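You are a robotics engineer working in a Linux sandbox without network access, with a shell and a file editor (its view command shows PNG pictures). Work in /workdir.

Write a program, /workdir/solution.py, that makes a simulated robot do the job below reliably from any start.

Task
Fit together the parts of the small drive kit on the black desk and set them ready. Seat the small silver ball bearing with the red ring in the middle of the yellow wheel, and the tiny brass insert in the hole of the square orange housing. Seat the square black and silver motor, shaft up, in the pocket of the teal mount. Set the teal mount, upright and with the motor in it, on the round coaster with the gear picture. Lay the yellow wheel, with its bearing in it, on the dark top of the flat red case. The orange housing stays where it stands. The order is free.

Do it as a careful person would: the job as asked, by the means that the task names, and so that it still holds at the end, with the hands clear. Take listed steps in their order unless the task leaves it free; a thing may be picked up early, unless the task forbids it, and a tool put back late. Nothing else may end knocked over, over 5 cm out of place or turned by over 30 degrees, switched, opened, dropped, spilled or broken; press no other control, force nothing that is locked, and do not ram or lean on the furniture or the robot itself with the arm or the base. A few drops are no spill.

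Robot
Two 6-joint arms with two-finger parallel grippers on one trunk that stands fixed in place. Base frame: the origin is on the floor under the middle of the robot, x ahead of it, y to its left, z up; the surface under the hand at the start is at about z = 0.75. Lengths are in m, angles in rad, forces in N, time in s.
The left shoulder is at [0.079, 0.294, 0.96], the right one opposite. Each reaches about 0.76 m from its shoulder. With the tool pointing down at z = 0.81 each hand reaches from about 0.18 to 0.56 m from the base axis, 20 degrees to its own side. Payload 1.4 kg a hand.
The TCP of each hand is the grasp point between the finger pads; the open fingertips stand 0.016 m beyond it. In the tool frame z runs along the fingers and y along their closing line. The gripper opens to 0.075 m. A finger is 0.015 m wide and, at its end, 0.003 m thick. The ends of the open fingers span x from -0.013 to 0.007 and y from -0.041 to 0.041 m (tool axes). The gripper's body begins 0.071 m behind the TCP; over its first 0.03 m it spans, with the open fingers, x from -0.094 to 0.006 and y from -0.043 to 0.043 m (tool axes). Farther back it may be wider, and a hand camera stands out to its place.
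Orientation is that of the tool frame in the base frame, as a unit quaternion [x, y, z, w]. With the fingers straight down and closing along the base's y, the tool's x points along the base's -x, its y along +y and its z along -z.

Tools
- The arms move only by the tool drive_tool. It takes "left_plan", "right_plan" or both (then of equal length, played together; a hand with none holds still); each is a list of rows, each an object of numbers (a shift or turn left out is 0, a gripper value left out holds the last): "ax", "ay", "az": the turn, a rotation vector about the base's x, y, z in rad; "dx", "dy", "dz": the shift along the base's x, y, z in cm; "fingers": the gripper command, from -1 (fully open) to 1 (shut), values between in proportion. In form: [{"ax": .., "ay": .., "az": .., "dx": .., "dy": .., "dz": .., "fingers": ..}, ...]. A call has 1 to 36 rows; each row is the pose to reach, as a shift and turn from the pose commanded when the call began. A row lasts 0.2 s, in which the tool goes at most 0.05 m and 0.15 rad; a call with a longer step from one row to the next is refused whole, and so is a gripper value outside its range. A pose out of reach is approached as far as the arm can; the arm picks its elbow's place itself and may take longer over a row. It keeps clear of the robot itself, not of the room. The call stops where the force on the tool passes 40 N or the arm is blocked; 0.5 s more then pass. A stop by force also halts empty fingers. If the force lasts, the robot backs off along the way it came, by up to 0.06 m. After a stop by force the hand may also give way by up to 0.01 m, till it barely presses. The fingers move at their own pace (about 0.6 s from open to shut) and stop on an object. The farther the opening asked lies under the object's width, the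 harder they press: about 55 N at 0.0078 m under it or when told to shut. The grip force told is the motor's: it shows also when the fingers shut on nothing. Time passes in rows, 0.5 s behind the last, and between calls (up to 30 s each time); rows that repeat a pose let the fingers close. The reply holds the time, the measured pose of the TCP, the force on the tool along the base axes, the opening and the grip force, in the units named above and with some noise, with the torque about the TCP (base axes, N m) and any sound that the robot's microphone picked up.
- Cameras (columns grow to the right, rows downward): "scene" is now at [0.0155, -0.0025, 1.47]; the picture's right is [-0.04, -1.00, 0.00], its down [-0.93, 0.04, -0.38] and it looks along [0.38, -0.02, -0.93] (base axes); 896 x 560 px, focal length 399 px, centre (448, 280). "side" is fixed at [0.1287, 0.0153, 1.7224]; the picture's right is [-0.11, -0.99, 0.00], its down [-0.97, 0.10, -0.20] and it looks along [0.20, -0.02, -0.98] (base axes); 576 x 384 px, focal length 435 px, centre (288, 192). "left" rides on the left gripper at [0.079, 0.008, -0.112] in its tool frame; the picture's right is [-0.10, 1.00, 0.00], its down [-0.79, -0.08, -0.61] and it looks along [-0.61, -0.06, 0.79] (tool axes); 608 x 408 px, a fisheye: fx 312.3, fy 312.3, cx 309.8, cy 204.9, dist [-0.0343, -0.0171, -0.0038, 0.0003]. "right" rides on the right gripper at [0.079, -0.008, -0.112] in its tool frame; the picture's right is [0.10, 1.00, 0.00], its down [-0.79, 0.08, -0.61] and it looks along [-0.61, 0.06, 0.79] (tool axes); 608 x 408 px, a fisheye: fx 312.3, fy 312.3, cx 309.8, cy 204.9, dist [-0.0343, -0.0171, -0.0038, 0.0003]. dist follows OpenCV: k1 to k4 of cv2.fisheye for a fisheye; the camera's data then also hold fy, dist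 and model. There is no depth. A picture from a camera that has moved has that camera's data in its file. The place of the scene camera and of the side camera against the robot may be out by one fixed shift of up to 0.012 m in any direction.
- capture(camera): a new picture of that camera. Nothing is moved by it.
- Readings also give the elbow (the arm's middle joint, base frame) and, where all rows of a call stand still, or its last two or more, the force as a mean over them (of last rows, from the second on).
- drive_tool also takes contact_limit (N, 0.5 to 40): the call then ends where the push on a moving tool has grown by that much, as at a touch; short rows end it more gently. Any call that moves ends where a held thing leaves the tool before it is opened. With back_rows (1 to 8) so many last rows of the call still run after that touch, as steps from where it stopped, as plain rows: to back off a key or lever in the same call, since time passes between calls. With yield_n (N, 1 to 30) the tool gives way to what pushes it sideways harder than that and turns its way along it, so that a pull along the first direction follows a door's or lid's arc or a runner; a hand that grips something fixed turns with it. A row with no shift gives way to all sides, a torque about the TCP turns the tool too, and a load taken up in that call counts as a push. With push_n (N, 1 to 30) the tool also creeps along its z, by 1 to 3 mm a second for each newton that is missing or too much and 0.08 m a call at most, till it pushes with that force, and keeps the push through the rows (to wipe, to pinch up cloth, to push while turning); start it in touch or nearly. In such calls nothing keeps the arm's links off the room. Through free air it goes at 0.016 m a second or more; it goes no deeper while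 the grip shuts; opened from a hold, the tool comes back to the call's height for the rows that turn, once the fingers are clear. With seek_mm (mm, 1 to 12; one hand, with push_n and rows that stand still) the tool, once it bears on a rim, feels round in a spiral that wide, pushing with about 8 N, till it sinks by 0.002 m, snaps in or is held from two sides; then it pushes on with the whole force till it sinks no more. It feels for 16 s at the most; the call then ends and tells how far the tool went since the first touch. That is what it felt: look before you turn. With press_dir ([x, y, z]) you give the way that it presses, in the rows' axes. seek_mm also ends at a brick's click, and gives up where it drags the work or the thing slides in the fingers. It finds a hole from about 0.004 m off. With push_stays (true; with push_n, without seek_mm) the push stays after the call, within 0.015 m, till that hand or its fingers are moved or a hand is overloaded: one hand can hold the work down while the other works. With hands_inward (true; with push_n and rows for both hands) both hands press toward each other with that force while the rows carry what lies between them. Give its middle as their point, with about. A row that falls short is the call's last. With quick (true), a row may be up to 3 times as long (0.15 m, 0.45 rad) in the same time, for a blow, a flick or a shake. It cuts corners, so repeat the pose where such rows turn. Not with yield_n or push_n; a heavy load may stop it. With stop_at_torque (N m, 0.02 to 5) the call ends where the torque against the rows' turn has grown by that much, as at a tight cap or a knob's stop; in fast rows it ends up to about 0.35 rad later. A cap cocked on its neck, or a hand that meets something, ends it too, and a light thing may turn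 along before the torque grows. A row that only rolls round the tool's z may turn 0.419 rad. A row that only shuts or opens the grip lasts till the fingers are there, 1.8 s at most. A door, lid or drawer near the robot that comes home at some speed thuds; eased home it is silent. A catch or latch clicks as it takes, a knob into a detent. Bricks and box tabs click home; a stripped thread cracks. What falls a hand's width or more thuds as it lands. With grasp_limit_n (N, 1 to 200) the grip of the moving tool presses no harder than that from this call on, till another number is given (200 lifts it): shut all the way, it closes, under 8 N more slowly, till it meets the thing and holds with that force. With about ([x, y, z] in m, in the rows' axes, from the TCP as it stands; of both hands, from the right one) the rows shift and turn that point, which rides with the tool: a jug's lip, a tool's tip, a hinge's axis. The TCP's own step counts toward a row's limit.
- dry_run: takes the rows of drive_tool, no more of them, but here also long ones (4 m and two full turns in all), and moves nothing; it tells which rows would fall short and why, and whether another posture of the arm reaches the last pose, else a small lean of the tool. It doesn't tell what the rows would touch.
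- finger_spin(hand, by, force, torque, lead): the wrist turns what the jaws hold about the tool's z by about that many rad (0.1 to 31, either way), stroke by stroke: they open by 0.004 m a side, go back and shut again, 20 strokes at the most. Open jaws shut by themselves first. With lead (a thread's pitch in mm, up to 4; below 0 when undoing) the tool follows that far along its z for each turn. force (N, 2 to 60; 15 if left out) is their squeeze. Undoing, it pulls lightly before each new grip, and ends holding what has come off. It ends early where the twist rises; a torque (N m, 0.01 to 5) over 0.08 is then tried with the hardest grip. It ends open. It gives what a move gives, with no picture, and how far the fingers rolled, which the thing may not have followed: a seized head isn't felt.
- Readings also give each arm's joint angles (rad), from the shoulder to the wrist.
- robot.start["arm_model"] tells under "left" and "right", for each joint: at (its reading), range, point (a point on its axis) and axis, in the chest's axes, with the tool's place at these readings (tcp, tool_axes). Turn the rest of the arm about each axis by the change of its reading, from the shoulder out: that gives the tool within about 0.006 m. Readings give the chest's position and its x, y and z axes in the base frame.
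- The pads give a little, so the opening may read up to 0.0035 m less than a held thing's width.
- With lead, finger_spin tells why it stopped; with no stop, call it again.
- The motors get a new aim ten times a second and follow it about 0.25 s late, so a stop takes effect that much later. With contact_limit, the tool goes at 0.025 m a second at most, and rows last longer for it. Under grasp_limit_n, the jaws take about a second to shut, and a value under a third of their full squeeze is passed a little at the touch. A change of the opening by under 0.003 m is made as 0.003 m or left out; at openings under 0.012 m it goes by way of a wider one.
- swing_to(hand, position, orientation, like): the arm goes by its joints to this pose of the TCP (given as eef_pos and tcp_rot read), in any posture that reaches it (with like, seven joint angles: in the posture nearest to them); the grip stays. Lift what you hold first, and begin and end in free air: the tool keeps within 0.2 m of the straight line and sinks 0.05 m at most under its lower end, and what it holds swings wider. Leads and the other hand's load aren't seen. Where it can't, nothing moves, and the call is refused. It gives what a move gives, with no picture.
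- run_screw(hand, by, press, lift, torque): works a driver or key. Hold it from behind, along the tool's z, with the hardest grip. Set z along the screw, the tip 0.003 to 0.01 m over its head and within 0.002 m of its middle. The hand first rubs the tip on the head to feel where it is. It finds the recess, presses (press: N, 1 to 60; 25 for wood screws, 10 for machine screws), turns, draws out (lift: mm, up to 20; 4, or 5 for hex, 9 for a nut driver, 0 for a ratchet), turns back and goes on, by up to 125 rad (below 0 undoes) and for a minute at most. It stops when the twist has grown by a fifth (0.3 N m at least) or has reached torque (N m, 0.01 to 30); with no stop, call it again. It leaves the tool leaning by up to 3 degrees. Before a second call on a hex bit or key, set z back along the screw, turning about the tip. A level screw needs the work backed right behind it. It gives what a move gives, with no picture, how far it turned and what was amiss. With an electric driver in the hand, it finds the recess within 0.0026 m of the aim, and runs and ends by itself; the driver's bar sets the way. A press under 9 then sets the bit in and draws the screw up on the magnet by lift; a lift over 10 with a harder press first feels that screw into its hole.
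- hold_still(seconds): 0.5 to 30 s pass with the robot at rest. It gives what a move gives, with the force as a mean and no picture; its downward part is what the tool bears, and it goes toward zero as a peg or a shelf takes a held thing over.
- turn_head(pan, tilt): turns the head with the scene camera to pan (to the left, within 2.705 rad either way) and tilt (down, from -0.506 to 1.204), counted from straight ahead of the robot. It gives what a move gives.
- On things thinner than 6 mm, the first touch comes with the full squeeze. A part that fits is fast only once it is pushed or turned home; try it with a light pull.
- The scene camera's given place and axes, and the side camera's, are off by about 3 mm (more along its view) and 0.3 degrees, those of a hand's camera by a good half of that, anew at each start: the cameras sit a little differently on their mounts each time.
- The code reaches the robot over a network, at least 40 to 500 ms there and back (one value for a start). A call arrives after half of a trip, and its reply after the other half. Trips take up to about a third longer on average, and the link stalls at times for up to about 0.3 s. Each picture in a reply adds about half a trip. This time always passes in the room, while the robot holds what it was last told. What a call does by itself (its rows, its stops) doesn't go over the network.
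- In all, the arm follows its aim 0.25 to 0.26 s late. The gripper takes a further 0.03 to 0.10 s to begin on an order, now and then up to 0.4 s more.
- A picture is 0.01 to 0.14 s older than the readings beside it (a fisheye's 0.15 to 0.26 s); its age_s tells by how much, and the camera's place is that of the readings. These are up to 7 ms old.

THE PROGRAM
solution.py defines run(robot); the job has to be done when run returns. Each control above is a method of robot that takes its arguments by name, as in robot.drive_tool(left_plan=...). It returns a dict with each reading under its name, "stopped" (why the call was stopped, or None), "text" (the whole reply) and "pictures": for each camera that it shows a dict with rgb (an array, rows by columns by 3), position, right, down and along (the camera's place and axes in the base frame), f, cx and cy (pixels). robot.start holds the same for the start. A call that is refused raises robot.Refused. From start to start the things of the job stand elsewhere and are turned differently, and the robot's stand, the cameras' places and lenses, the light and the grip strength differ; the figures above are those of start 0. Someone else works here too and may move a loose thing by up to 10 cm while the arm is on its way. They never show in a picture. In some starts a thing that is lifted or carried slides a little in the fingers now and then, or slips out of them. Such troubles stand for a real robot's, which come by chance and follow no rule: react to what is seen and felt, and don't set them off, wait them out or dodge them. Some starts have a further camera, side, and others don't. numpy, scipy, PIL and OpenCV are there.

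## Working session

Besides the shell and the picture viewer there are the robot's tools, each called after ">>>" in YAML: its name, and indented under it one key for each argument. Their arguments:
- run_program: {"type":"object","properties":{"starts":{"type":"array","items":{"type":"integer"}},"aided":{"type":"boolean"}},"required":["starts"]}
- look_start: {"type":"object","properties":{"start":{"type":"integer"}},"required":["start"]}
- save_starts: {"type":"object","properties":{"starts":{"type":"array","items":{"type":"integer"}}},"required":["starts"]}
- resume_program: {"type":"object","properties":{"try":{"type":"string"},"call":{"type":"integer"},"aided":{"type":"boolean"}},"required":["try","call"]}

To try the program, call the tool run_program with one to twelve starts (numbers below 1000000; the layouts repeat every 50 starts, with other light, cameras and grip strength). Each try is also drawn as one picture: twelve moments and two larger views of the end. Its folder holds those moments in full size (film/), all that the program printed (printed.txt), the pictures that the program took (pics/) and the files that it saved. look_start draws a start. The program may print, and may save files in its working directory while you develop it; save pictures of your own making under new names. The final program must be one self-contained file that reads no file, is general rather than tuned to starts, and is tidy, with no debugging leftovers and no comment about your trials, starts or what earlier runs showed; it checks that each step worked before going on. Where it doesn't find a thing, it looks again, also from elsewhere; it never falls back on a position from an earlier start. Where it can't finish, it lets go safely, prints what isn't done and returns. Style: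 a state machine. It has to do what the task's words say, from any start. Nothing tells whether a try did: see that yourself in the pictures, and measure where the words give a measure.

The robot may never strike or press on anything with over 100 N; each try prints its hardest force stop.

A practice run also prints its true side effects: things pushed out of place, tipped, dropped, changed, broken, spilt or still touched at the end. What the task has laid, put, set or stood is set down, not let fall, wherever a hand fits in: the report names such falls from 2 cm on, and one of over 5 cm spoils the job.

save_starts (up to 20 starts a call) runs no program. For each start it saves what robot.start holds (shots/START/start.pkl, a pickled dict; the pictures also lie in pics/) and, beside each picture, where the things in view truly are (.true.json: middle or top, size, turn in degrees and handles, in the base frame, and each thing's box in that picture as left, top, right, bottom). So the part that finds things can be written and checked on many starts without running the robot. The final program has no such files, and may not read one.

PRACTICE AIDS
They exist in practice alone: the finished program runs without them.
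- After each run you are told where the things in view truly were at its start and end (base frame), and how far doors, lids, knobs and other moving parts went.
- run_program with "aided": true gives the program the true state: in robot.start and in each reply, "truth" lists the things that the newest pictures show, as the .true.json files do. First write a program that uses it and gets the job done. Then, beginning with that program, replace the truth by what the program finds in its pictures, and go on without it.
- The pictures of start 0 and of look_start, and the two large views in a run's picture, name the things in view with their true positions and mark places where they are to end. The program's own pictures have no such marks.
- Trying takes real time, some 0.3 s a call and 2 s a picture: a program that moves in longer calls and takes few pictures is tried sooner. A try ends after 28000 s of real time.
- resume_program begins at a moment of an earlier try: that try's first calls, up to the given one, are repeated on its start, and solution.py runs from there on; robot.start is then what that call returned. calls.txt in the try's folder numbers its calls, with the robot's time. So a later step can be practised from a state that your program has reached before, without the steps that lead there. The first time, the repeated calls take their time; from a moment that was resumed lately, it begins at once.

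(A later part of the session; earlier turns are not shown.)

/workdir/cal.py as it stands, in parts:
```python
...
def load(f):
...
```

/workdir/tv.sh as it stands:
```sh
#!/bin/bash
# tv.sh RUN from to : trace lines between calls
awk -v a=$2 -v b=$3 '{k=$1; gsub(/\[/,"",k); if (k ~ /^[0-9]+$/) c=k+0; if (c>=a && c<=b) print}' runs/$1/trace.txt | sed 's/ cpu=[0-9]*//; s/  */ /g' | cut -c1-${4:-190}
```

```bash
cd /workdir; ./tv.sh 026_start80 155 180 220; python - <<'EOF'
import pickle
L=pickle.load(open('runs/026_start80/log.pkl','rb'))
for k in range(160,168):
    n,kw,o=L[k]; print(k,n,{a:(len(b) if isinstance(b,list) else b) for a,b in kw.items()},o.get('stopped'),o.get('right_eef_pos'),o.get('right_gripper_width'),o.get('text','')[:260] if n=='drive_tool' and k==164 else '')
    for t in o.get('truth',[]):
        if t['name'] in('coaster','motor mount','stepper motor'): print('    ',t['name'],t['centre'],t.get('yaw'))
EOF
```

```text
 155 right mou mot hou ins | tip-p [0.9 0.1 33.3] fs [-2.9 1.3 0.4]
[155 t=204] close_in mount
 156 follow n4 err [0.1 -0.3 0.2] went [-0.8 -0.8 -24.1] F[0.2 0.0 1.4] w 74.5
 157 right mou mot hou ins | tip-p [-0.1 -0.2 9.3] fs [-2.9 1.3 0.4]
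[157 t=206] grasp mount
 158 grip [0.0] went [0.1 -0.3 0.1] F[0.2 -0.8 -0.7] w 55.0
 159 right hou ins mou mot | p-h [-133.5 36.9 -0.1] lean [0.1 0.1] yaw 31.9 in [1.4 -0.0 25.5] w 55.0 TRUE [-133.2 38.2 0.5]
 160 follow n5 err [-0.7 -0.2 -1.4] went [-0.7 -0.2 12.6] F[0.1 0.0 -5.2] w 55.0
[160 t=209] carry mount
 161 right hou ins mou mot | p-h [-134.0 36.7 12.4] lean [0.2 0.2] yaw 31.9 in [1.4 -0.0 25.5] w 55.0 TRUE [-133.3 38.1 11.5]
 162 scene hou !INS cas whe !BEA
 163 follow n3 err [-0.7 -0.5 -1.5] went [-0.7 -0.5 8.1] F[0.1 0.1 -5.1] w 55.0
 164 follow STOPPED left the tool
[164 t=214] recover mount
[164 t=214] seek mount
 165 grip [75.0] went [0.2 0.7 2.1] F[2.5 0.6 -0.8] w 74.9
 166 follow n6 err [-0.4 -0.1 -1.7] went [-0.3 -0.0 46.7] F[0.1 0.1 -2.3] w 74.9
 167 grip [75.0] went [-0.7 -0.0 1.5] F[-4.5 -1.8 0.3] w 74.9
 168 right !COA hou ins cas
 search mount 0.46 [418.4 -124.6 750.0] true [421.0 -118.0 762.0]
 search mount 0.37 [415.8 -125.8 758.0] true [421.0 -118.0 762.0]
 169 follow n11 err [0.6 -1.0 -1.0] went [10.2 57.8 -2.2] F[3.0 2.7 -0.9] w 74.9
 170 right !COA cas whe
 search mount 0.02 [596.5 -24.6 750.0] true [421.0 -118.0 762.0]
 search mount 0.06 [400.1 -74.7 755.8] true [421.0 -118.0 762.0]
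[170 t=222] survey mount
 171 follow n15 err [1.6 0.3 2.2] went [-200.8 -355.6 128.2] F[3.4 -1.3 0.6] w 74.9
 172 scene !COA hou !INS cas whe !BEA
 search coaster 0.66 [514.2 -79.6 750.0] true [507.0 -79.0 754.0]
 search mount 0.71 [429.1 -117.8 750.0] true [421.0 -118.0 762.0]
 search mount 0.03 [591.0 -23.5 758.0] true [421.0 -118.0 762.0]
 172 scene coa mou mot hou !INS cas whe !BEA
[172 t=226] choose mount
[172 t=226] check motor
 173 follow n14 err [1.3 -0.2 1.9] went [210.1 291.4 -123.2] F[-0.4 -1.9 1.3] w 74.9
 174 right coa mot cas whe | p-h [2.2 0.1 4.3] lean [0.2 -1.1] yaw 0.2 tip-p [36.7 2.0 91.6] TRUE [2.0 -0.0 5.0]
 175 follow n16 err [-1.1 -1.1 0.1] went [-6.9 32.9 -1.9] F[-4.2 -1.9 -1.4] w 74.9
 176 right coa mou mot hou cas whe | p-h [0.8 -2.8 4.6] lean [-0.4 0.0] yaw -0.2 tip-p [43.3 -15.4 88.6] TRUE [0.7 -1.9 5.0]
[176 t=236] survey motor
 177 follow n14 err [1.4 0.4 0.8] went [-203.8 -323.6 121.5] F[2.8 -0.6 2.0] w 74.9
 178 scene coa mou mot hou !INS cas whe !BEA
[178 t=240] choose motor
[178 t=240] approach mount right tilt 15 head 29 cost 0.51 -> coaster
 179 follow n14 err [-0.8 0.8 0.4] went [173.7 291.6 -121.2] F[-3.3 -1.9 0.5] w 74.9
 180 right coa mou mot hou !INS cas whe | tip-p [3.9 0.5 93.8] fs [-2.9 1.3 0.4]
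160 drive_tool {'right_plan': 6} None [0.3109, -0.1509, 0.7894] 0.055 
     stepper motor [0.313, -0.15, 0.797] 122.0
     motor mount [0.313, -0.15, 0.774] -148.0
     coaster [0.446, -0.111, 0.754] -160.0
161 capture {'camera': 'right'} None None None 
     stepper motor [0.313, -0.15, 0.797] 122.0
     motor mount [0.313, -0.15, 0.774] -148.0
     coaster [0.446, -0.111, 0.754] -160.0
162 capture {'camera': 'scene'} None None None 
     stepper motor [0.313, -0.15, 0.797] 122.0
     motor mount [0.313, -0.15, 0.774] -148.0
     coaster [0.446, -0.111, 0.754] -160.0
163 drive_tool {'right_plan': 4} None [0.3102, -0.1514, 0.7975] 0.055 
     stepper motor [0.312, -0.15, 0.805] 122.0
     motor mount [0.312, -0.151, 0.783] -148.0
     coaster [0.446, -0.111, 0.754] -160.0
164 drive_tool {'right_plan': 13} None [0.4425, -0.111, 0.808] 0.0413 clock: 214.2
left_eef_pos: [0.2434, 0.42, 0.9821]
left_tcp_rot: [-0.038, 0.999, 0.001, 0.001]
left_wrist_force: [2.1, 0.2, 0.8]
left_moment: [0.0, -0.01, 0.07]
left_gripper_width: 0.0749
left_grasp_force: 0.0
left_joint angles: [-0.497, -0.054, 0.0, 1.869, 1.3
     stepper motor [0.423, -0.118, 0.785] 119.0
     motor mount [0.42, -0.118, 0.762] -151.0
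     coaster [0.507, -0.079, 0.754] -151.0
165 drive_tool {'right_plan': 2} None [0.4427, -0.1103, 0.8101] 0.0749 
     stepper motor [0.423, -0.118, 0.785] 119.0
     motor mount [0.421, -0.118, 0.762] -151.0
     coaster [0.507, -0.079, 0.754] -151.0
166 drive_tool {'right_plan': 7} None [0.4425, -0.1103, 0.8568] 0.0749 
     stepper motor [0.423, -0.118, 0.785] 119.0
     motor mount [0.421, -0.118, 0.762] -151.0
     coaster [0.507, -0.079, 0.754] -151.0
167 drive_tool {'right_plan': 2} None [0.4419, -0.1103, 0.8583] 0.0749 
     stepper motor [0.423, -0.118, 0.785] 119.0
     motor mount [0.421, -0.118, 0.762] -151.0
     coaster [0.507, -0.079, 0.754] -151.0
```

```bash
cd /workdir; ./tv.sh 026_start58 4 40 200; ./tv.sh 026_start58 215 225 200
```

```text
 4 scene 
 search coaster 0.91 [508.5 30.0 750.0] true [500.0 30.0 754.0]
 search mount 0.82 [380.4 -2.2 750.0] true [375.0 -1.0 762.0]
 search mount 0.03 [576.4 96.5 758.0] true [375.0 -1.0 762.0]
 search wheel 0.86 [354.0 222.0 750.0] true [352.0 219.0 758.0]
 search housing 0.88 [325.9 96.0 750.0] true [322.0 95.0 762.0]
 search case 0.83 [546.5 174.3 750.0] true [539.0 171.0 760.0]
 search motor 0.85 [366.0 -150.4 750.0] true [360.0 -148.0 780.0]
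 search bearing 0.76 [390.0 141.9 750.0] true [385.0 139.0 753.0]
 search insert 0.87 [379.2 174.9 750.0] true [376.0 172.0 754.0]
 4 scene coa mou whe hou cas mot bea ins
 4 left coa mou whe hou cas !MOT bea ins
 4 right coa mou whe hou mot bea ins
[4 t=8] choose 
[4 t=8] approach insert left tilt 0 head -60 cost 0.18 -> housing
 5 follow n13 err [-1.1 0.8 -1.0] went [122.4 -244.6 -126.4] F[-2.7 2.2 0.5] w 75.0
 6 left coa mou whe hou cas bea ins | tip-p [-1.3 2.0 90.1] fs [0.8 -0.8 -0.6]
 7 grip [29.0] went [-0.0 0.4 0.2] F[0.5 0.0 0.3] w 29.3
 8 follow n6 err [0.7 -0.9 -0.0] went [-0.5 -3.3 -51.0] F[0.8 0.5 1.4] w 29.3
 9 left whe hou cas bea ins | tip-p [1.1 0.4 39.4] fs [0.8 -0.8 -0.6]
 10 follow n4 err [-1.0 0.6 -0.9] went [-2.0 1.4 -24.2] F[0.2 1.1 1.5] w 29.3
 11 left whe hou cas bea ins | tip-p [-1.1 -0.9 15.4] fs [0.8 -0.8 -0.6]
[11 t=20] close_in insert
 12 follow n3 err [0.2 0.0 -0.8] went [1.5 -0.5 -12.7] F[-1.6 1.6 1.3] w 29.3
 13 follow n3 err [0.4 -0.9 0.5] went [0.1 -0.9 1.6] F[2.3 -1.8 -1.5] w 29.3
 14 nudge [-0.0 -0.0 -0.8] went [-0.8 0.7 -0.4] F[3.3 -1.2 -1.5] w 29.3
 15 left whe hou cas bea ins | tip-p [-0.5 -0.6 3.4] fs [0.8 -0.8 -0.6]
[15 t=24] grasp insert
 16 grip [0.0] went [-0.2 1.6 0.1] F[1.4 -0.9 -1.0] w 7.6
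 17 left whe hou cas | p-h [-39.9 84.0 0.1] lean [-0.0 0.0] in [-0.6 0.0 19.6] w 7.6 TRUE [-40.7 84.2 0.5]
 18 follow n5 err [-1.8 0.0 -0.7] went [-1.7 0.0 13.2] F[0.3 0.3 -1.4] w 7.6
[18 t=28] carry insert
 19 left whe hou cas | p-h [-41.1 83.1 13.2] lean [0.1 0.1] in [-0.6 0.0 19.5] w 7.6 TRUE [-42.5 82.9 13.5]
 20 scene coa mou whe hou mot bea
 21 follow n4 err [0.0 -0.1 1.1] went [0.0 -0.1 25.2] F[0.9 -0.4 -1.5] w 7.6
 22 follow n11 err [-0.8 0.4 -0.9] went [-51.3 -75.6 -1.1] F[-1.6 2.1 -0.5] w 7.6
[22 t=33] align insert
 23 left whe hou cas bea ins | p-h [-0.5 2.2 35.0] lean [0.5 -0.1] in [0.2 -0.1 21.1] w 7.6 TRUE [-0.7 2.1 36.5]
 24 follow n3 err [0.8 -0.8 1.2] went [-0.4 -2.6 -4.2] F[-0.6 -0.2 1.7] w 7.6
 25 left whe hou cas bea ins | p-h [1.2 0.2 30.0] lean [0.2 -0.0] in [-0.2 -0.1 21.7] w 7.6 TRUE [0.0 0.0 32.5]
[25 t=35] lower insert
 26 follow n6 err [-0.4 1.1 -1.0] went [-1.4 1.8 -9.0] F[1.3 -0.1 1.8] w 7.6
 27 left whe hou cas bea ins | p-h [-0.6 -0.2 20.6] lean [0.2 -0.1] in [-0.5 -0.2 22.2] w 7.6 TRUE [-2.1 -0.7 23.5]
[27 t=37] release insert
 28 nudge [-0.0 -0.0 -3.1] went [-0.1 -0.3 -0.3] F[-1.9 1.6 3.3] w 7.6
 29 nudge [-0.0 -0.0 -2.8] went [0.1 0.1 -0.1] F[0.6 0.6 5.5] w 7.6
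 30 grip [21.0] went [-0.0 0.9 -0.1] F[0.1 -0.2 0.2] w 20.6
 31 follow n5 err [-0.8 0.6 -2.0] went [-0.8 0.6 17.9] F[0.3 0.6 -1.5] w 20.6
[31 t=43] check insert
 32 left whe hou ins cas bea | p-h [-2.1 1.6 19.8] lean [-2.6 1.1] tip-p [-1.9 -1.7 23.9] TRUE [1.4 0.0 20.5]
 33 follow n6 err [-0.3 -0.1 0.0] went [-0.3 -0.1 48.7] F[-0.3 -0.7 -1.8] w 20.6
 34 follow n12 err [0.6 -0.1 1.6] went [38.9 -30.4 0.1] F[2.4 -2.7 0.1] w 75.0
 35 left coa mou whe hou ins !MOT bea | p-h [0.8 1.2 16.2] lean [-1.2 2.1] tip-p [32.2 -28.2 77.6] TRUE [1.0 -1.0 20.5]
[35 t=49] survey insert
 36 follow n16 err [0.6 0.0 1.2] went [-107.1 341.8 122.0] F[4.4 0.6 1.1] w 75.0
 37 scene coa mou whe hou !INS cas mot bea
[37 t=53] choose insert
[37 t=53] approach bearing left tilt 0 head -30 cost 0.17 -> wheel
 38 follow n14 err [-0.3 -0.3 -1.7] went [135.6 -272.4 -123.5] F[-4.0 2.2 0.3] w 75.0
 39 left coa mou whe hou !INS !MOT bea | tip-p [0.7 -0.7 91.3] fs [0.8 -0.8 -0.6]
 40 grip [42.0] went [0.3 0.7 0.1] F[-3.0 1.6 -0.3] w 42.0
 215 grip [68.0] went [1.5 0.0 3.5] F[-3.0 1.9 -0.1] w 68.2
 216 follow n5 err [1.6 -1.5 1.7] went [1.6 -1.4 21.7] F[0.0 0.0 -1.2] w 68.2
[216 t=300] check mount
 217 left coa mou mot hou cas | p-h [-1.8 6.3 8.0] lean [0.6 0.3] yaw -45.0 tip-p [-2.2 3.4 32.3] TRUE [-2.1 6.4 7.5]
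 218 follow n6 err [3.5 -1.4 5.6] went [3.4 -1.3 57.8] F[-6.6 4.5 -0.4] w 68.2
 219 follow n16 err [3.3 0.8 6.4] went [-34.5 -32.9 3.0] F[-4.9 2.4 -0.6] w 75.0
 220 left mou mot | p-h [5.2 4.2 8.0] lean [0.2 -0.3] yaw -44.9 tip-p [20.3 -37.6 92.4] TRUE [5.0 4.5 7.5]
[220 t=307] survey mount
 221 follow n16 err [2.8 -3.1 6.1] went [-227.1 411.3 119.5] F[2.8 1.9 1.1] w 75.0
 222 scene coa mou mot hou !INS cas whe !BEA
[222 t=312] choose mount
[222 t=312] make_way insert
[222 t=312] report insert
```

```bash
cd /workdir; cat > q12.py <<'EOF'
import pickle,glob,sys,numpy as np
for d in sorted(glob.glob(sys.argv[1])):
    try: L=pickle.load(open(d+'/log.pkl','rb'))
    except Exception: continue
    if not isinstance(L[0],tuple): continue
    w={s:.075 for s in('left','right')}; pos={}; T={}
    for k,(n,kw,o) in enumerate(L):
        old=dict(T)
        for t in o.get('truth',[]): T[t['name']]=t
        if n!='drive_tool' or 'refused' in o: continue
        s='left' if 'left_plan' in kw else 'right'; rows=kw[s+'_plan']; nw=o[s+'_gripper_width']; p=np.array(o[s+'_eef_pos'])
        if o['stopped'] or ('fingers' not in rows[0] and nw<w[s]-.003):
            goal=np.array([rows[-1].get(a,0) for a in('dx','dy','dz')])*10
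            print(d[5:],k,s,f'w {w[s]*1000:.0f}->{nw*1000:.0f} rows {len(rows)} goal',goal.round(),'went',((p-pos[s])*1000).round(),str(o['stopped'])[:40],'|',*[f'{m[:7]} {((np.array(T[m]["centre"])-old[m]["centre"])*1000).round()}' for m in('motor mount','stepper motor','coaster') if m in old])
        w[s]=nw; pos[s]=p
EOF
python q12.py 'runs/01[2-9]_*'; python q12.py 'runs/02[3-6]_*'
```

```text
015_start2 122 right w 42->0 rows 26 goal [-32. 191.  -7.] went [-18. 161.  15.] stopped in row 19 (right hand): the held | motor m [-3.  8.  0.] stepper [-16. 126. -36.] coaster [0. 0. 0.]
015_start5 355 right w 55->0 rows 28 goal [241.  -6.   1.] went [96. 82. 20.] stopped in row 12 (right hand): the held | motor m [ 55.  45. -26.] stepper [ 58.  44. -25.] coaster [0. 0. 0.]
015_start5 384 right w 55->0 rows 21 goal [192. -46.  -3.] went [70. 24. 20.] stopped in row 8 (right hand): the held  | motor m [ 25.   5. -23.] stepper [ 25.   5. -22.] coaster [0. 0. 0.]
017_start14 155 right w 55->41 rows 4 goal [-2. -1. 12.] went [ 7.  4. 23.] stopped in row 4 (right hand): the held  | motor m [-7. -1. -8.] stepper [-7. -1. -8.] coaster [0. 0. 0.]
017_start16 160 right w 55->0 rows 17 goal [145.  20.  -4.] went [67. 17. 14.] stopped in row 8 (right hand): the held  | motor m [ 25.   5. -21.] stepper [ 24.   6. -21.] coaster [0. 0. 0.]
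019_start32 175 right w 55->0 rows 22 goal [185.   2.  -3.] went [84.  7. 13.] stopped in row 10 (right hand): the held | motor m [ 41.   3. -21.] stepper [ 41.   1. -20.] coaster [0. 0. 0.]
024_start39 54 right w 55->42 rows 22 goal [ 65. -11.  -8.] went [ 66. -10.   1.] stopped in row 21 (right hand): the held | motor m [ 65. -12. -14.] stepper [ 66. -10. -15.] coaster [1. 0. 0.]
025_start39 184 right w 55->41 rows 9 goal [47.  1. -3.] went [56.  8. 21.] None | motor m [ 47.   6. -11.] stepper [ 55.   9. -10.] coaster [0. 1. 0.]
026_start58 86 right w 42->2 rows 5 goal [-1. -0. 26.] went [ 2.  0. 32.] stopped in row 5 (right hand): the held  | motor m [0. 0. 0.] stepper [  5.   1. -12.] coaster [0. 0. 0.]
026_start58 108 right w 42->0 rows 16 goal [  7. 141.  -5.] went [ 10. 115.   8.] stopped in row 11 (right hand): the held | motor m [0. 0. 0.] stepper [  5.  82. -37.] coaster [0. 0. 0.]
026_start63 109 right w 42->4 rows 5 goal [ 0.  0. 24.] went [ 0.  1. 22.] None | motor m [0. 0. 0.] stepper [ 1.  1. 21.] coaster [0. 0. 0.]
026_start80 164 right w 55->41 rows 13 goal [132.  37.  -3.] went [132.  40.  11.] None | motor m [108.  33. -21.] stepper [111.  32. -20.] coaster [61. 32.  0.]
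```

```bash
cd /workdir; export OMP_NUM_THREADS=1 OPENBLAS_NUM_THREADS=1; cat show.py | head -40; timeout 200 python show.py runs/026_start58 23,25,27,32,35 0.03
```

```text
"""show.py RUNDIR calls,.. [radius] [--new] [--raw]: crops round the fingertips with the fitted model"""
import sys; from replay import *; from z import *
A=[x for x in sys.argv[1:] if not x.startswith('--')]
ks=[int(x) for x in A[1].split(',')]; r=int(A[2]) if len(A)>2 else 70; ims={}
def on(M,J,F,s,v):
    if F.k in ks:
        z=1 if r==0 else 3
        im=overlay(M,J.world,v,z) if '--raw' not in sys.argv else cv2.resize(v.rgb[...,::-1].astype(np.uint8),None,fx=z,fy=z,interpolation=cv2.INTER_CUBIC)
        if r:
            c=v.project(M.mapped(J.world.pose(v.camera),M.TIP)[0] if v.camera in M.SIDES else J.world.pose(J.step.part)[:3,3])*z; im=cv2.copyMakeBorder(im,600,600,600,600,0); x,y=int(c[0])+600,int(c[1])+600
            im=cv2.resize(im[y-r*z:y+r*z,x-r*z:x+r*z],(450,450),interpolation=cv2.INTER_AREA)
        else: im=cv2.resize(im,(608,408))
        cv2.putText(im,str(F.k),(4,18),0,.6,(255,255,255),1); ims[F.k]=im
replay(A[0],-1,0,max(ks),'--new' in sys.argv,on)
grid(list(ims.values()),min(len(ims),4 if r else 3),'v/a.png')Traceback (most recent call last):
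  File "/workdir/show.py", line 4, in <module>
    ks=[int(x) for x in A[1].split(',')]; r=int(A[2]) if len(A)>2 else 70; ims={}
                                            ~~~^^^^^^
ValueError: invalid literal for int() with base 10: '0.03'
```

```bash
cd /workdir; export OMP_NUM_THREADS=1 OPENBLAS_NUM_THREADS=1; ./tv.sh 026_start63 103 136 170 | grep -v "search\|^\[.*\(survey\|choose\)"; timeout 200 python show.py runs/026_start58 23,25,27,32,35 40
```

```text
 103 right mou hou mot | tip-p [0.8 -0.2 23.7] fs [-0.4 1.2 -0.1]
[103 t=183] grasp motor
 104 grip [0.0] went [-0.1 -0.2 0.1] F[-1.4 -1.7 -0.7] w 41.6
 105 right mou hou mot | p-h [-99.2 -155.7 -0.1] lean [0.5 0.4] yaw 6.7 in [2.4 -0.2 39.8] w 41.6 TRUE [-99.4 -154.9 0.0]
 106 follow n5 err [1.3 1.0 1.2] went [1.1 0.9 14.8] F[-1.1 -0.3 -3.5] w 42.4
[106 t=189] carry motor
 107 right mou hou !MOT | p-h [-97.5 -154.4 15.5] lean [0.0 0.2] yaw 6.7 in [2.4 -0.2 39.7] w 42.4 TRUE [-95.2 -154.0 0.0]
 108 scene coa mou whe !BEA hou !INS cas
 109 follow STOPPED left the tool
[109 t=193] recover motor
[109 t=193] seek motor
 110 grip [62.0] went [0.0 0.3 -0.7] F[1.2 -0.4 -1.0] w 62.1
 111 follow n5 err [-0.4 -0.8 -0.9] went [-0.7 -0.9 29.8] F[1.3 -0.1 -1.8] w 62.1
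 112 grip [75.0] went [-0.0 -0.2 -0.3] F[0.0 -0.8 -0.9] w 75.1
 113 right mou hou ins
 113 right mou hou ins mot | tip-p [-4.0 0.5 89.5] fs [-0.4 1.2 -0.2]
 114 follow n15 err [-0.2 0.4 0.8] went [-18.7 -257.0 123.6] F[2.9 -0.7 1.6] w 75.1
 115 scene coa mou whe !BEA hou !INS cas mot
[115 t=204] approach motor right tilt 0 head 27 cost 0.24 -> mount
 116 follow n15 err [1.0 -1.2 -1.4] went [23.4 258.0 -122.5] F[-0.6 0.4 1.3] w 75.1
 117 right mou hou ins mot | tip-p [0.7 -1.1 90.9] fs [-0.3 1.2 -0.2]
 118 grip [62.0] went [0.0 -0.2 0.3] F[0.6 0.4 0.7] w 62.1
 119 follow n4 err [-0.3 0.4 -0.4] went [-1.3 1.3 -23.2] F[2.2 1.7 1.1] w 62.1
 120 right mou hou mot | tip-p [0.4 0.3 67.6] fs [-0.3 1.2 -0.2]
 121 follow n4 err [-0.4 0.7 -0.2] went [-0.6 0.3 -22.3] F[1.0 -0.4 2.6] w 62.1
 122 right mou hou mot | tip-p [0.2 0.6 45.3] fs [-0.3 1.2 -0.2]
[122 t=216] close_in motor
 123 follow n4 err [0.2 0.1 -0.1] went [0.4 -0.4 -21.9] F[-0.4 -0.2 1.3] w 62.1
 124 right mou hou mot | tip-p [0.2 0.4 23.4] fs [-0.3 1.2 -0.2]
[124 t=219] grasp motor
 125 grip [0.0] went [-0.1 -0.5 -0.1] F[-2.3 -1.9 -1.0] w 41.6
 126 right mou hou mot | p-h [-80.9 -161.6 0.1] lean [0.1 0.3] yaw 2.3 in [1.4 0.1 39.4] w 41.6 TRUE [-80.8 -162.0 0.0]
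 127 follow n5 err [1.2 0.6 -1.0] went [1.1 0.6 12.7] F[0.8 -0.2 -4.1] w 41.6
[127 t=225] carry motor
 128 right mou hou mot | p-h [-79.8 -161.9 12.5] lean [0.2 0.3] yaw 2.3 in [1.7 0.1 39.3] w 41.6 TRUE [-79.4 -161.6 12.0]
 129 scene coa mou whe !BEA hou !INS cas
 130 follow n4 err [0.4 0.3 -0.5] went [0.3 0.2 25.4] F[0.6 -0.6 -5.7] w 41.6
 131 follow n30 err [-0.6 0.5 0.0] went [-6.7 180.5 5.2] F[-1.5 -3.1 -1.7] w 41.6
[131 t=236] align motor
 132 right coa whe bea cas mot | p-h [-9.5 -0.3 38.9] lean [-0.4 -0.3] yaw -0.2 in [1.5 0.1 39.2] w 41.6 TRUE [-11.2 -0.4 40.0]
[132 t=236] seek_host motor
 133 scene hou cas
[133 t=236] carry motor
 134 right coa whe bea cas mot | p-h [-9.4 -0.2 39.3] lean [-0.6 -0.4] yaw -0.2 in [1.4 0.2 39.1] w 41.6 TRUE [-11.2 -0.4 40.0]
 135 scene hou cas
 136 follow n3 err [-0.5 -0.7 -0.0] went [-5.4 8.0 -0.2] F[-0.7 -4.7 -2.4] w 41.6
[136 t=241] align motor
```

View /workdir/v/a.png

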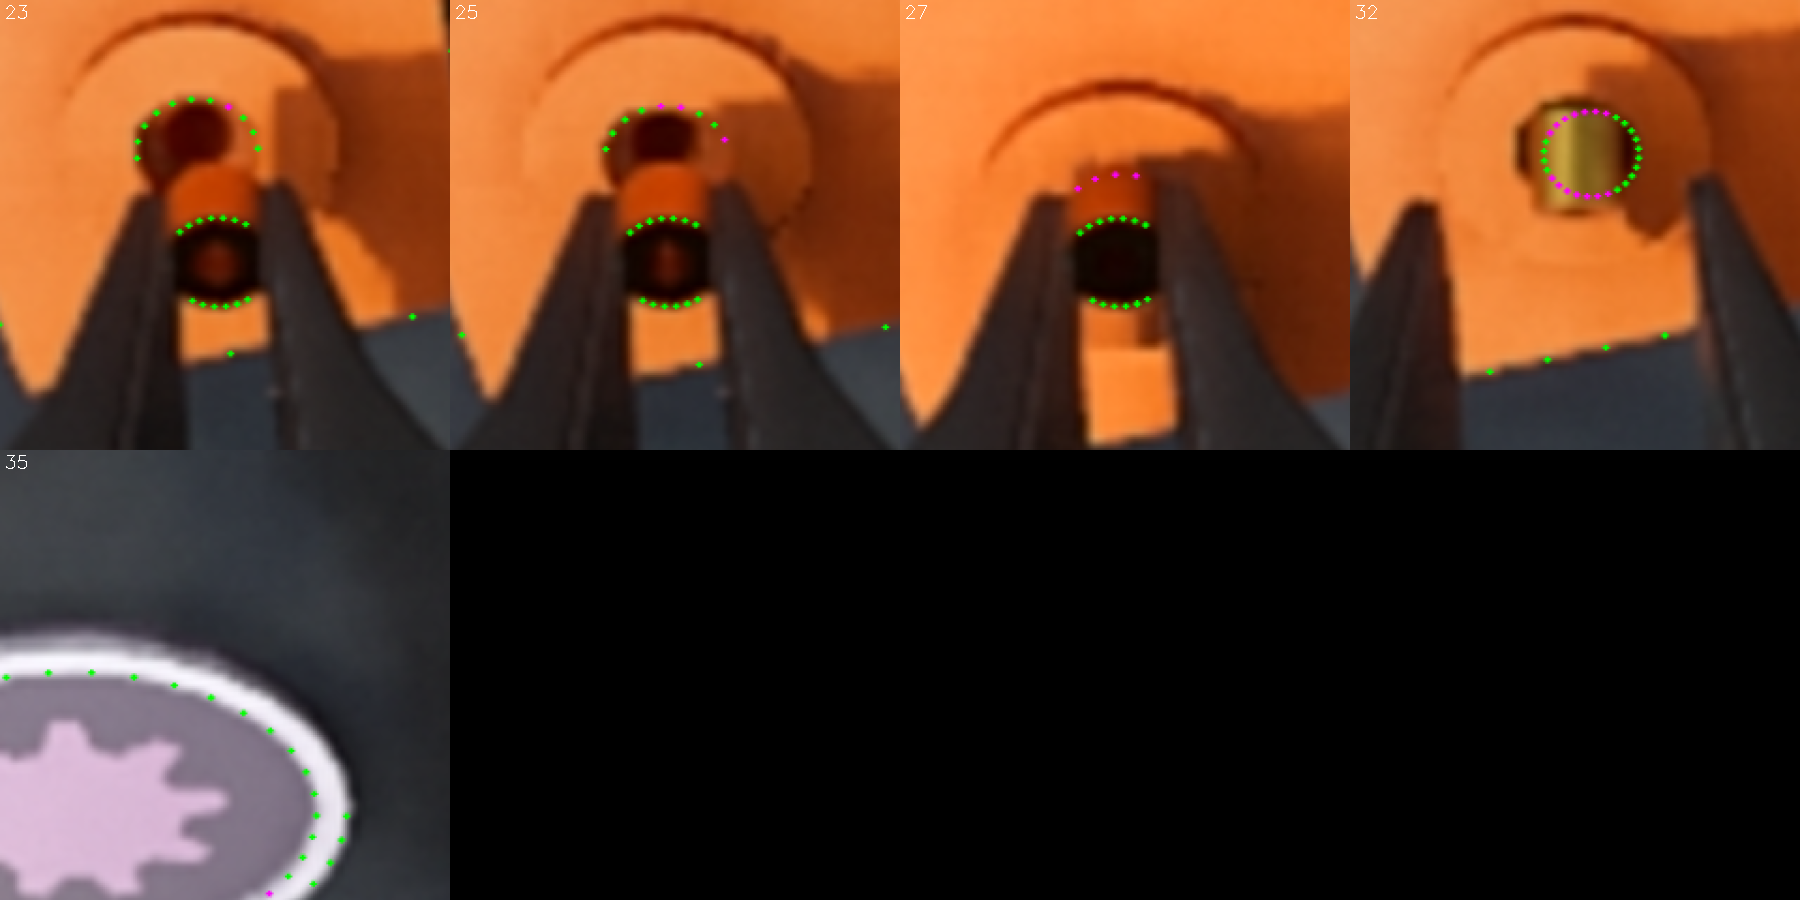

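```bash
cd /workdir; export OMP_NUM_THREADS=1 OPENBLAS_NUM_THREADS=1; ./tv.sh 026_start84 46 92 170 | grep -v "search\|^\[.*\(survey\|choose\)"; cat replay.py
```

```text
 46 left mou hou ins mot bea | tip-p [-0.5 0.4 14.6] fs [2.3 0.6 0.3]
[46 t=85] close_in bearing
 47 follow n3 err [0.2 0.1 1.3] went [0.3 -0.5 -10.2] F[0.8 0.7 1.4] w 42.0
 48 nudge [-0.0 -0.0 -1.3] went [-0.4 0.1 -1.8] F[0.3 -0.6 1.3] w 42.0
 49 left mou hou ins bea | tip-p [0.0 0.1 2.6] fs [2.3 0.6 0.3]
[49 t=89] grasp bearing
 50 grip [0.0] went [-0.6 0.5 -0.5] F[-0.9 1.0 -0.2] w 20.5
 51 left mou hou ins bea | p-h [104.6 1.0 -0.2] lean [0.0 -0.2] in [0.7 0.2 18.1] w 20.5 TRUE [104.3 1.2 0.5]
 52 follow n5 err [-0.2 0.3 -2.2] went [-0.1 0.2 11.7] F[0.5 0.9 -2.5] w 20.5
[52 t=94] carry bearing
 53 left mou hou ins mot bea | p-h [104.1 1.2 11.3] lean [0.2 -0.1] in [0.7 0.1 18.0] w 20.5 TRUE [104.3 1.5 11.5]
 54 scene coa mou whe hou !INS mot
 55 follow n4 err [-0.5 0.2 -1.6] went [-0.4 0.1 17.1] F[-0.2 -0.2 -1.9] w 20.5
 56 follow n12 err [-0.2 0.4 1.1] went [-89.9 53.4 3.0] F[2.8 -1.8 -0.8] w 20.5
[56 t=101] align bearing
 57 left whe bea | p-h [-1.3 0.5 31.2] lean [-0.3 -0.3] in [0.7 0.2 18.0] w 20.5 TRUE [-0.7 0.7 31.5]
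 58 follow n3 err [-2.2 2.1 -0.2] went [-1.7 0.8 -9.7] F[-1.4 1.4 1.8] w 20.5
 59 left whe bea | p-h [-2.9 0.0 22.1] lean [0.6 -0.4] in [0.7 0.2 18.1] w 20.5 TRUE [-2.8 0.0 22.5]
 60 follow n3 err [0.5 -0.1 -0.2] went [2.5 -2.2 -0.9] F[-2.3 1.6 1.1] w 20.5
 61 left whe bea | p-h [0.3 -0.2 21.3] lean [0.1 -0.3] in [0.7 0.2 18.2] w 20.5 TRUE [0.7 -0.7 21.5]
[61 t=106] lower bearing
 62 follow n5 err [0.6 -0.1 1.1] went [0.4 0.3 -5.7] F[-0.9 0.9 2.1] w 20.5
 63 nudge [-0.0 -0.0 -2.5] went [-0.2 -0.4 -1.2] F[-1.5 0.8 4.9] w 20.5
 64 nudge [-0.0 -0.0 -2.5] went [0.1 -0.0 -0.1] F[-1.7 0.8 4.9] w 20.5
 65 nudge [-0.0 -0.0 -2.5] went [0.1 0.1 -0.2] F[-1.5 1.2 7.5] w 20.5
 66 left whe bea | p-h [1.1 -0.2 14.4] lean [-0.3 -0.4] in [0.7 0.2 18.2] w 20.5 TRUE [0.7 -0.7 14.5]
 67 follow n3 err [0.3 -0.2 0.1] went [0.3 -0.2 10.1] F[0.2 -0.6 -2.4] w 20.5
[67 t=116] align bearing
 68 left whe bea | p-h [0.5 -0.2 25.8] lean [-0.6 -0.4] in [1.5 0.3 16.6] w 20.5 TRUE [1.4 0.0 24.5]
 69 follow n3 err [1.9 -3.0 1.0] went [1.5 -2.2 -3.4] F[-0.4 -0.3 0.8] w 20.5
 70 left whe bea | p-h [3.1 -0.9 22.2] lean [-0.7 0.1] in [1.5 0.3 16.7] w 20.5 TRUE [4.2 -1.4 21.5]
 71 follow n3 err [-1.8 1.2 -1.3] went [-3.4 4.3 -1.9] F[-0.1 -0.6 0.4] w 20.5
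 72 left whe bea | p-h [-1.6 -0.5 20.5] lean [0.5 0.0] in [1.4 0.3 16.8] w 20.5 TRUE [-0.7 -0.7 19.5]
[72 t=121] lower bearing
 73 follow n5 err [-0.7 0.4 1.9] went [0.6 -0.1 -4.1] F[-0.4 -0.2 1.8] w 20.5
 74 nudge [-0.0 -0.0 -2.9] went [0.3 -0.0 -0.3] F[-0.8 0.8 3.9] w 20.5
 75 nudge [-0.0 -0.0 -2.6] went [0.1 0.0 -0.2] F[-3.2 0.5 5.2] w 20.5
 76 left whe bea | p-h [-1.4 0.0 16.1] lean [0.1 -0.2] in [1.4 0.3 16.8] w 20.5 TRUE [-0.7 -0.7 15.5]
 77 follow n3 err [1.0 -0.4 0.0] went [1.0 -0.4 10.0] F[1.0 0.1 -2.0] w 20.5
[77 t=129] align bearing
 78 left whe bea | p-h [-0.0 0.5 25.5] lean [-0.2 -0.3] in [1.3 0.3 17.0] w 20.5 TRUE [0.7 0.7 24.5]
 79 follow n3 err [0.5 -0.6 -0.1] went [0.2 -1.0 -4.3] F[-1.0 1.0 1.1] w 20.5
 80 left whe bea | p-h [0.9 0.3 21.1] lean [0.2 -0.2] in [1.3 0.3 17.1] w 20.5 TRUE [1.4 0.0 20.5]
[80 t=132] lower bearing
 81 follow n5 err [-0.0 -0.0 1.4] went [-0.8 0.4 -5.2] F[-0.3 0.2 3.7] w 20.5
 82 nudge [-0.0 -0.0 -2.5] went [0.0 -0.1 -0.2] F[-1.0 -1.2 4.3] w 20.5
 83 nudge [-0.0 -0.0 -2.5] went [-0.0 0.0 -0.1] F[-1.2 1.2 6.6] w 20.5
 84 left whe bea | p-h [0.2 0.0 15.8] lean [-0.4 -0.2] in [1.2 0.3 17.2] w 20.5 TRUE [0.0 0.0 15.5]
 85 follow n3 err [0.2 0.1 -0.5] went [0.2 0.1 9.5] F[-0.3 -0.7 -2.1] w 20.5
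[85 t=140] align bearing
 86 left whe bea | p-h [0.0 0.0 25.1] lean [-0.5 -0.0] in [1.3 0.3 17.0] w 20.5 TRUE [0.0 0.0 23.5]
 87 follow n3 err [-1.1 0.3 -0.9] went [-1.1 0.3 -5.0] F[-2.7 2.6 0.4] w 20.5
 88 left whe bea | p-h [-0.9 -0.1 20.3] lean [0.2 -0.0] in [1.3 0.3 17.1] w 20.5 TRUE [0.0 0.0 19.5]
[88 t=143] lower bearing
 89 follow n5 err [0.9 -0.3 1.8] went [1.6 -0.9 -4.0] F[-0.8 -0.2 3.2] w 20.5
 90 nudge [-0.0 -0.0 -2.8] went [0.0 -0.3 -0.3] F[-1.7 0.6 6.0] w 20.5
 91 nudge [-0.0 -0.0 -2.5] went [-0.0 0.1 -0.1] F[-0.8 0.5 8.0] w 20.5
 92 left whe bea | p-h [1.0 0.2 15.9] lean [-0.4 -0.0] in [1.2 0.3 17.2] w 20.5 TRUE [1.4 0.0 15.5]
"""replay.py RUNDIR [verbosity] [from call] [to call]: replays a logged run through the run's own solution.py (or --new: prog.py)"""
import sys,pickle,cv2,numpy as np,types,time
from instr import _instrument,_TN as TN
np.set_printoptions(precision=1,suppress=True,linewidth=220)
class End(BaseException): pass
class Fake:
    class Refused(Exception): pass
    def __init__(s,d):
        s.log=pickle.load(open(d+'/log.pkl','rb')); s.k=0; s.truth={}; s.start=s.un(s.log[0][2]); s.last=s.start; s.stop=10**9; s.hook=None
    def un(s,o):
        o=dict(o)
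        if o.get('pictures'): o['pictures']={c:dict(p,rgb=cv2.imdecode(p['rgb'],1)) for c,p in o['pictures'].items()}
        for t in o.get('truth',[]): s.truth[t['name']]=t
        return o
    def __getattr__(s,n):
        def f(**kw):
            s.k+=1
            if s.k>=len(s.log) or s.k>s.stop: raise End()
            m,_,o=s.log[s.k]
            if m!=n: print('DIVERGED',s.k,m,n); raise End()
            if 'refused' in o: print('REFUSED',o['refused']); raise s.Refused(o['refused'])
            if n!='capture': s.last=o
            return s.un(o)
        return f
def module(d,new=False):
    src=open('prog.py' if new else d+'/solution.py').read().split('#DEVTAIL')[0]
    M=types.ModuleType('M'); sys.modules['M']=M; exec(compile(src,'prog.py' if new else d+'/solution.py','exec'),M.__dict__); return M
def overlay(M,W,v,z=2):
    im=cv2.resize(v.rgb[...,::-1].astype(np.uint8),None,fx=z,fy=z,interpolation=cv2.INTER_CUBIC)
    for n in W.known():
        o=W.outline(v,n)
        if len(o.index)<2: continue
        off,st=v.edges(M.SHAPES[n],o,2)
        for u,a,b in zip(o.pixels,off,st): cv2.circle(im,tuple(np.rint(((u+.5)*z-.5)*8).astype(int)),9,(0,255,0) if b>0 and abs(a)<.8 else (255,0,255),-1,cv2.LINE_AA,3)
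    return im
def replay(d,verb=1,a=0,b=10**9,new=False,onlook=None):
    M=module(d,new); F=Fake(d); F.stop=b; J=M.Job(F)
    def say(l,*x):
        if verb>=l and F.k>=a: print(*x)
    _instrument(M.__dict__,J,F,say,onlook)
    try: J.run()
    except End: pass
    return M,J,F
if __name__=='__main__':
    A=[x for x in sys.argv[1:] if x!='--new']
    replay(A[0],*map(int,A[1:]),new='--new' in sys.argv)
```

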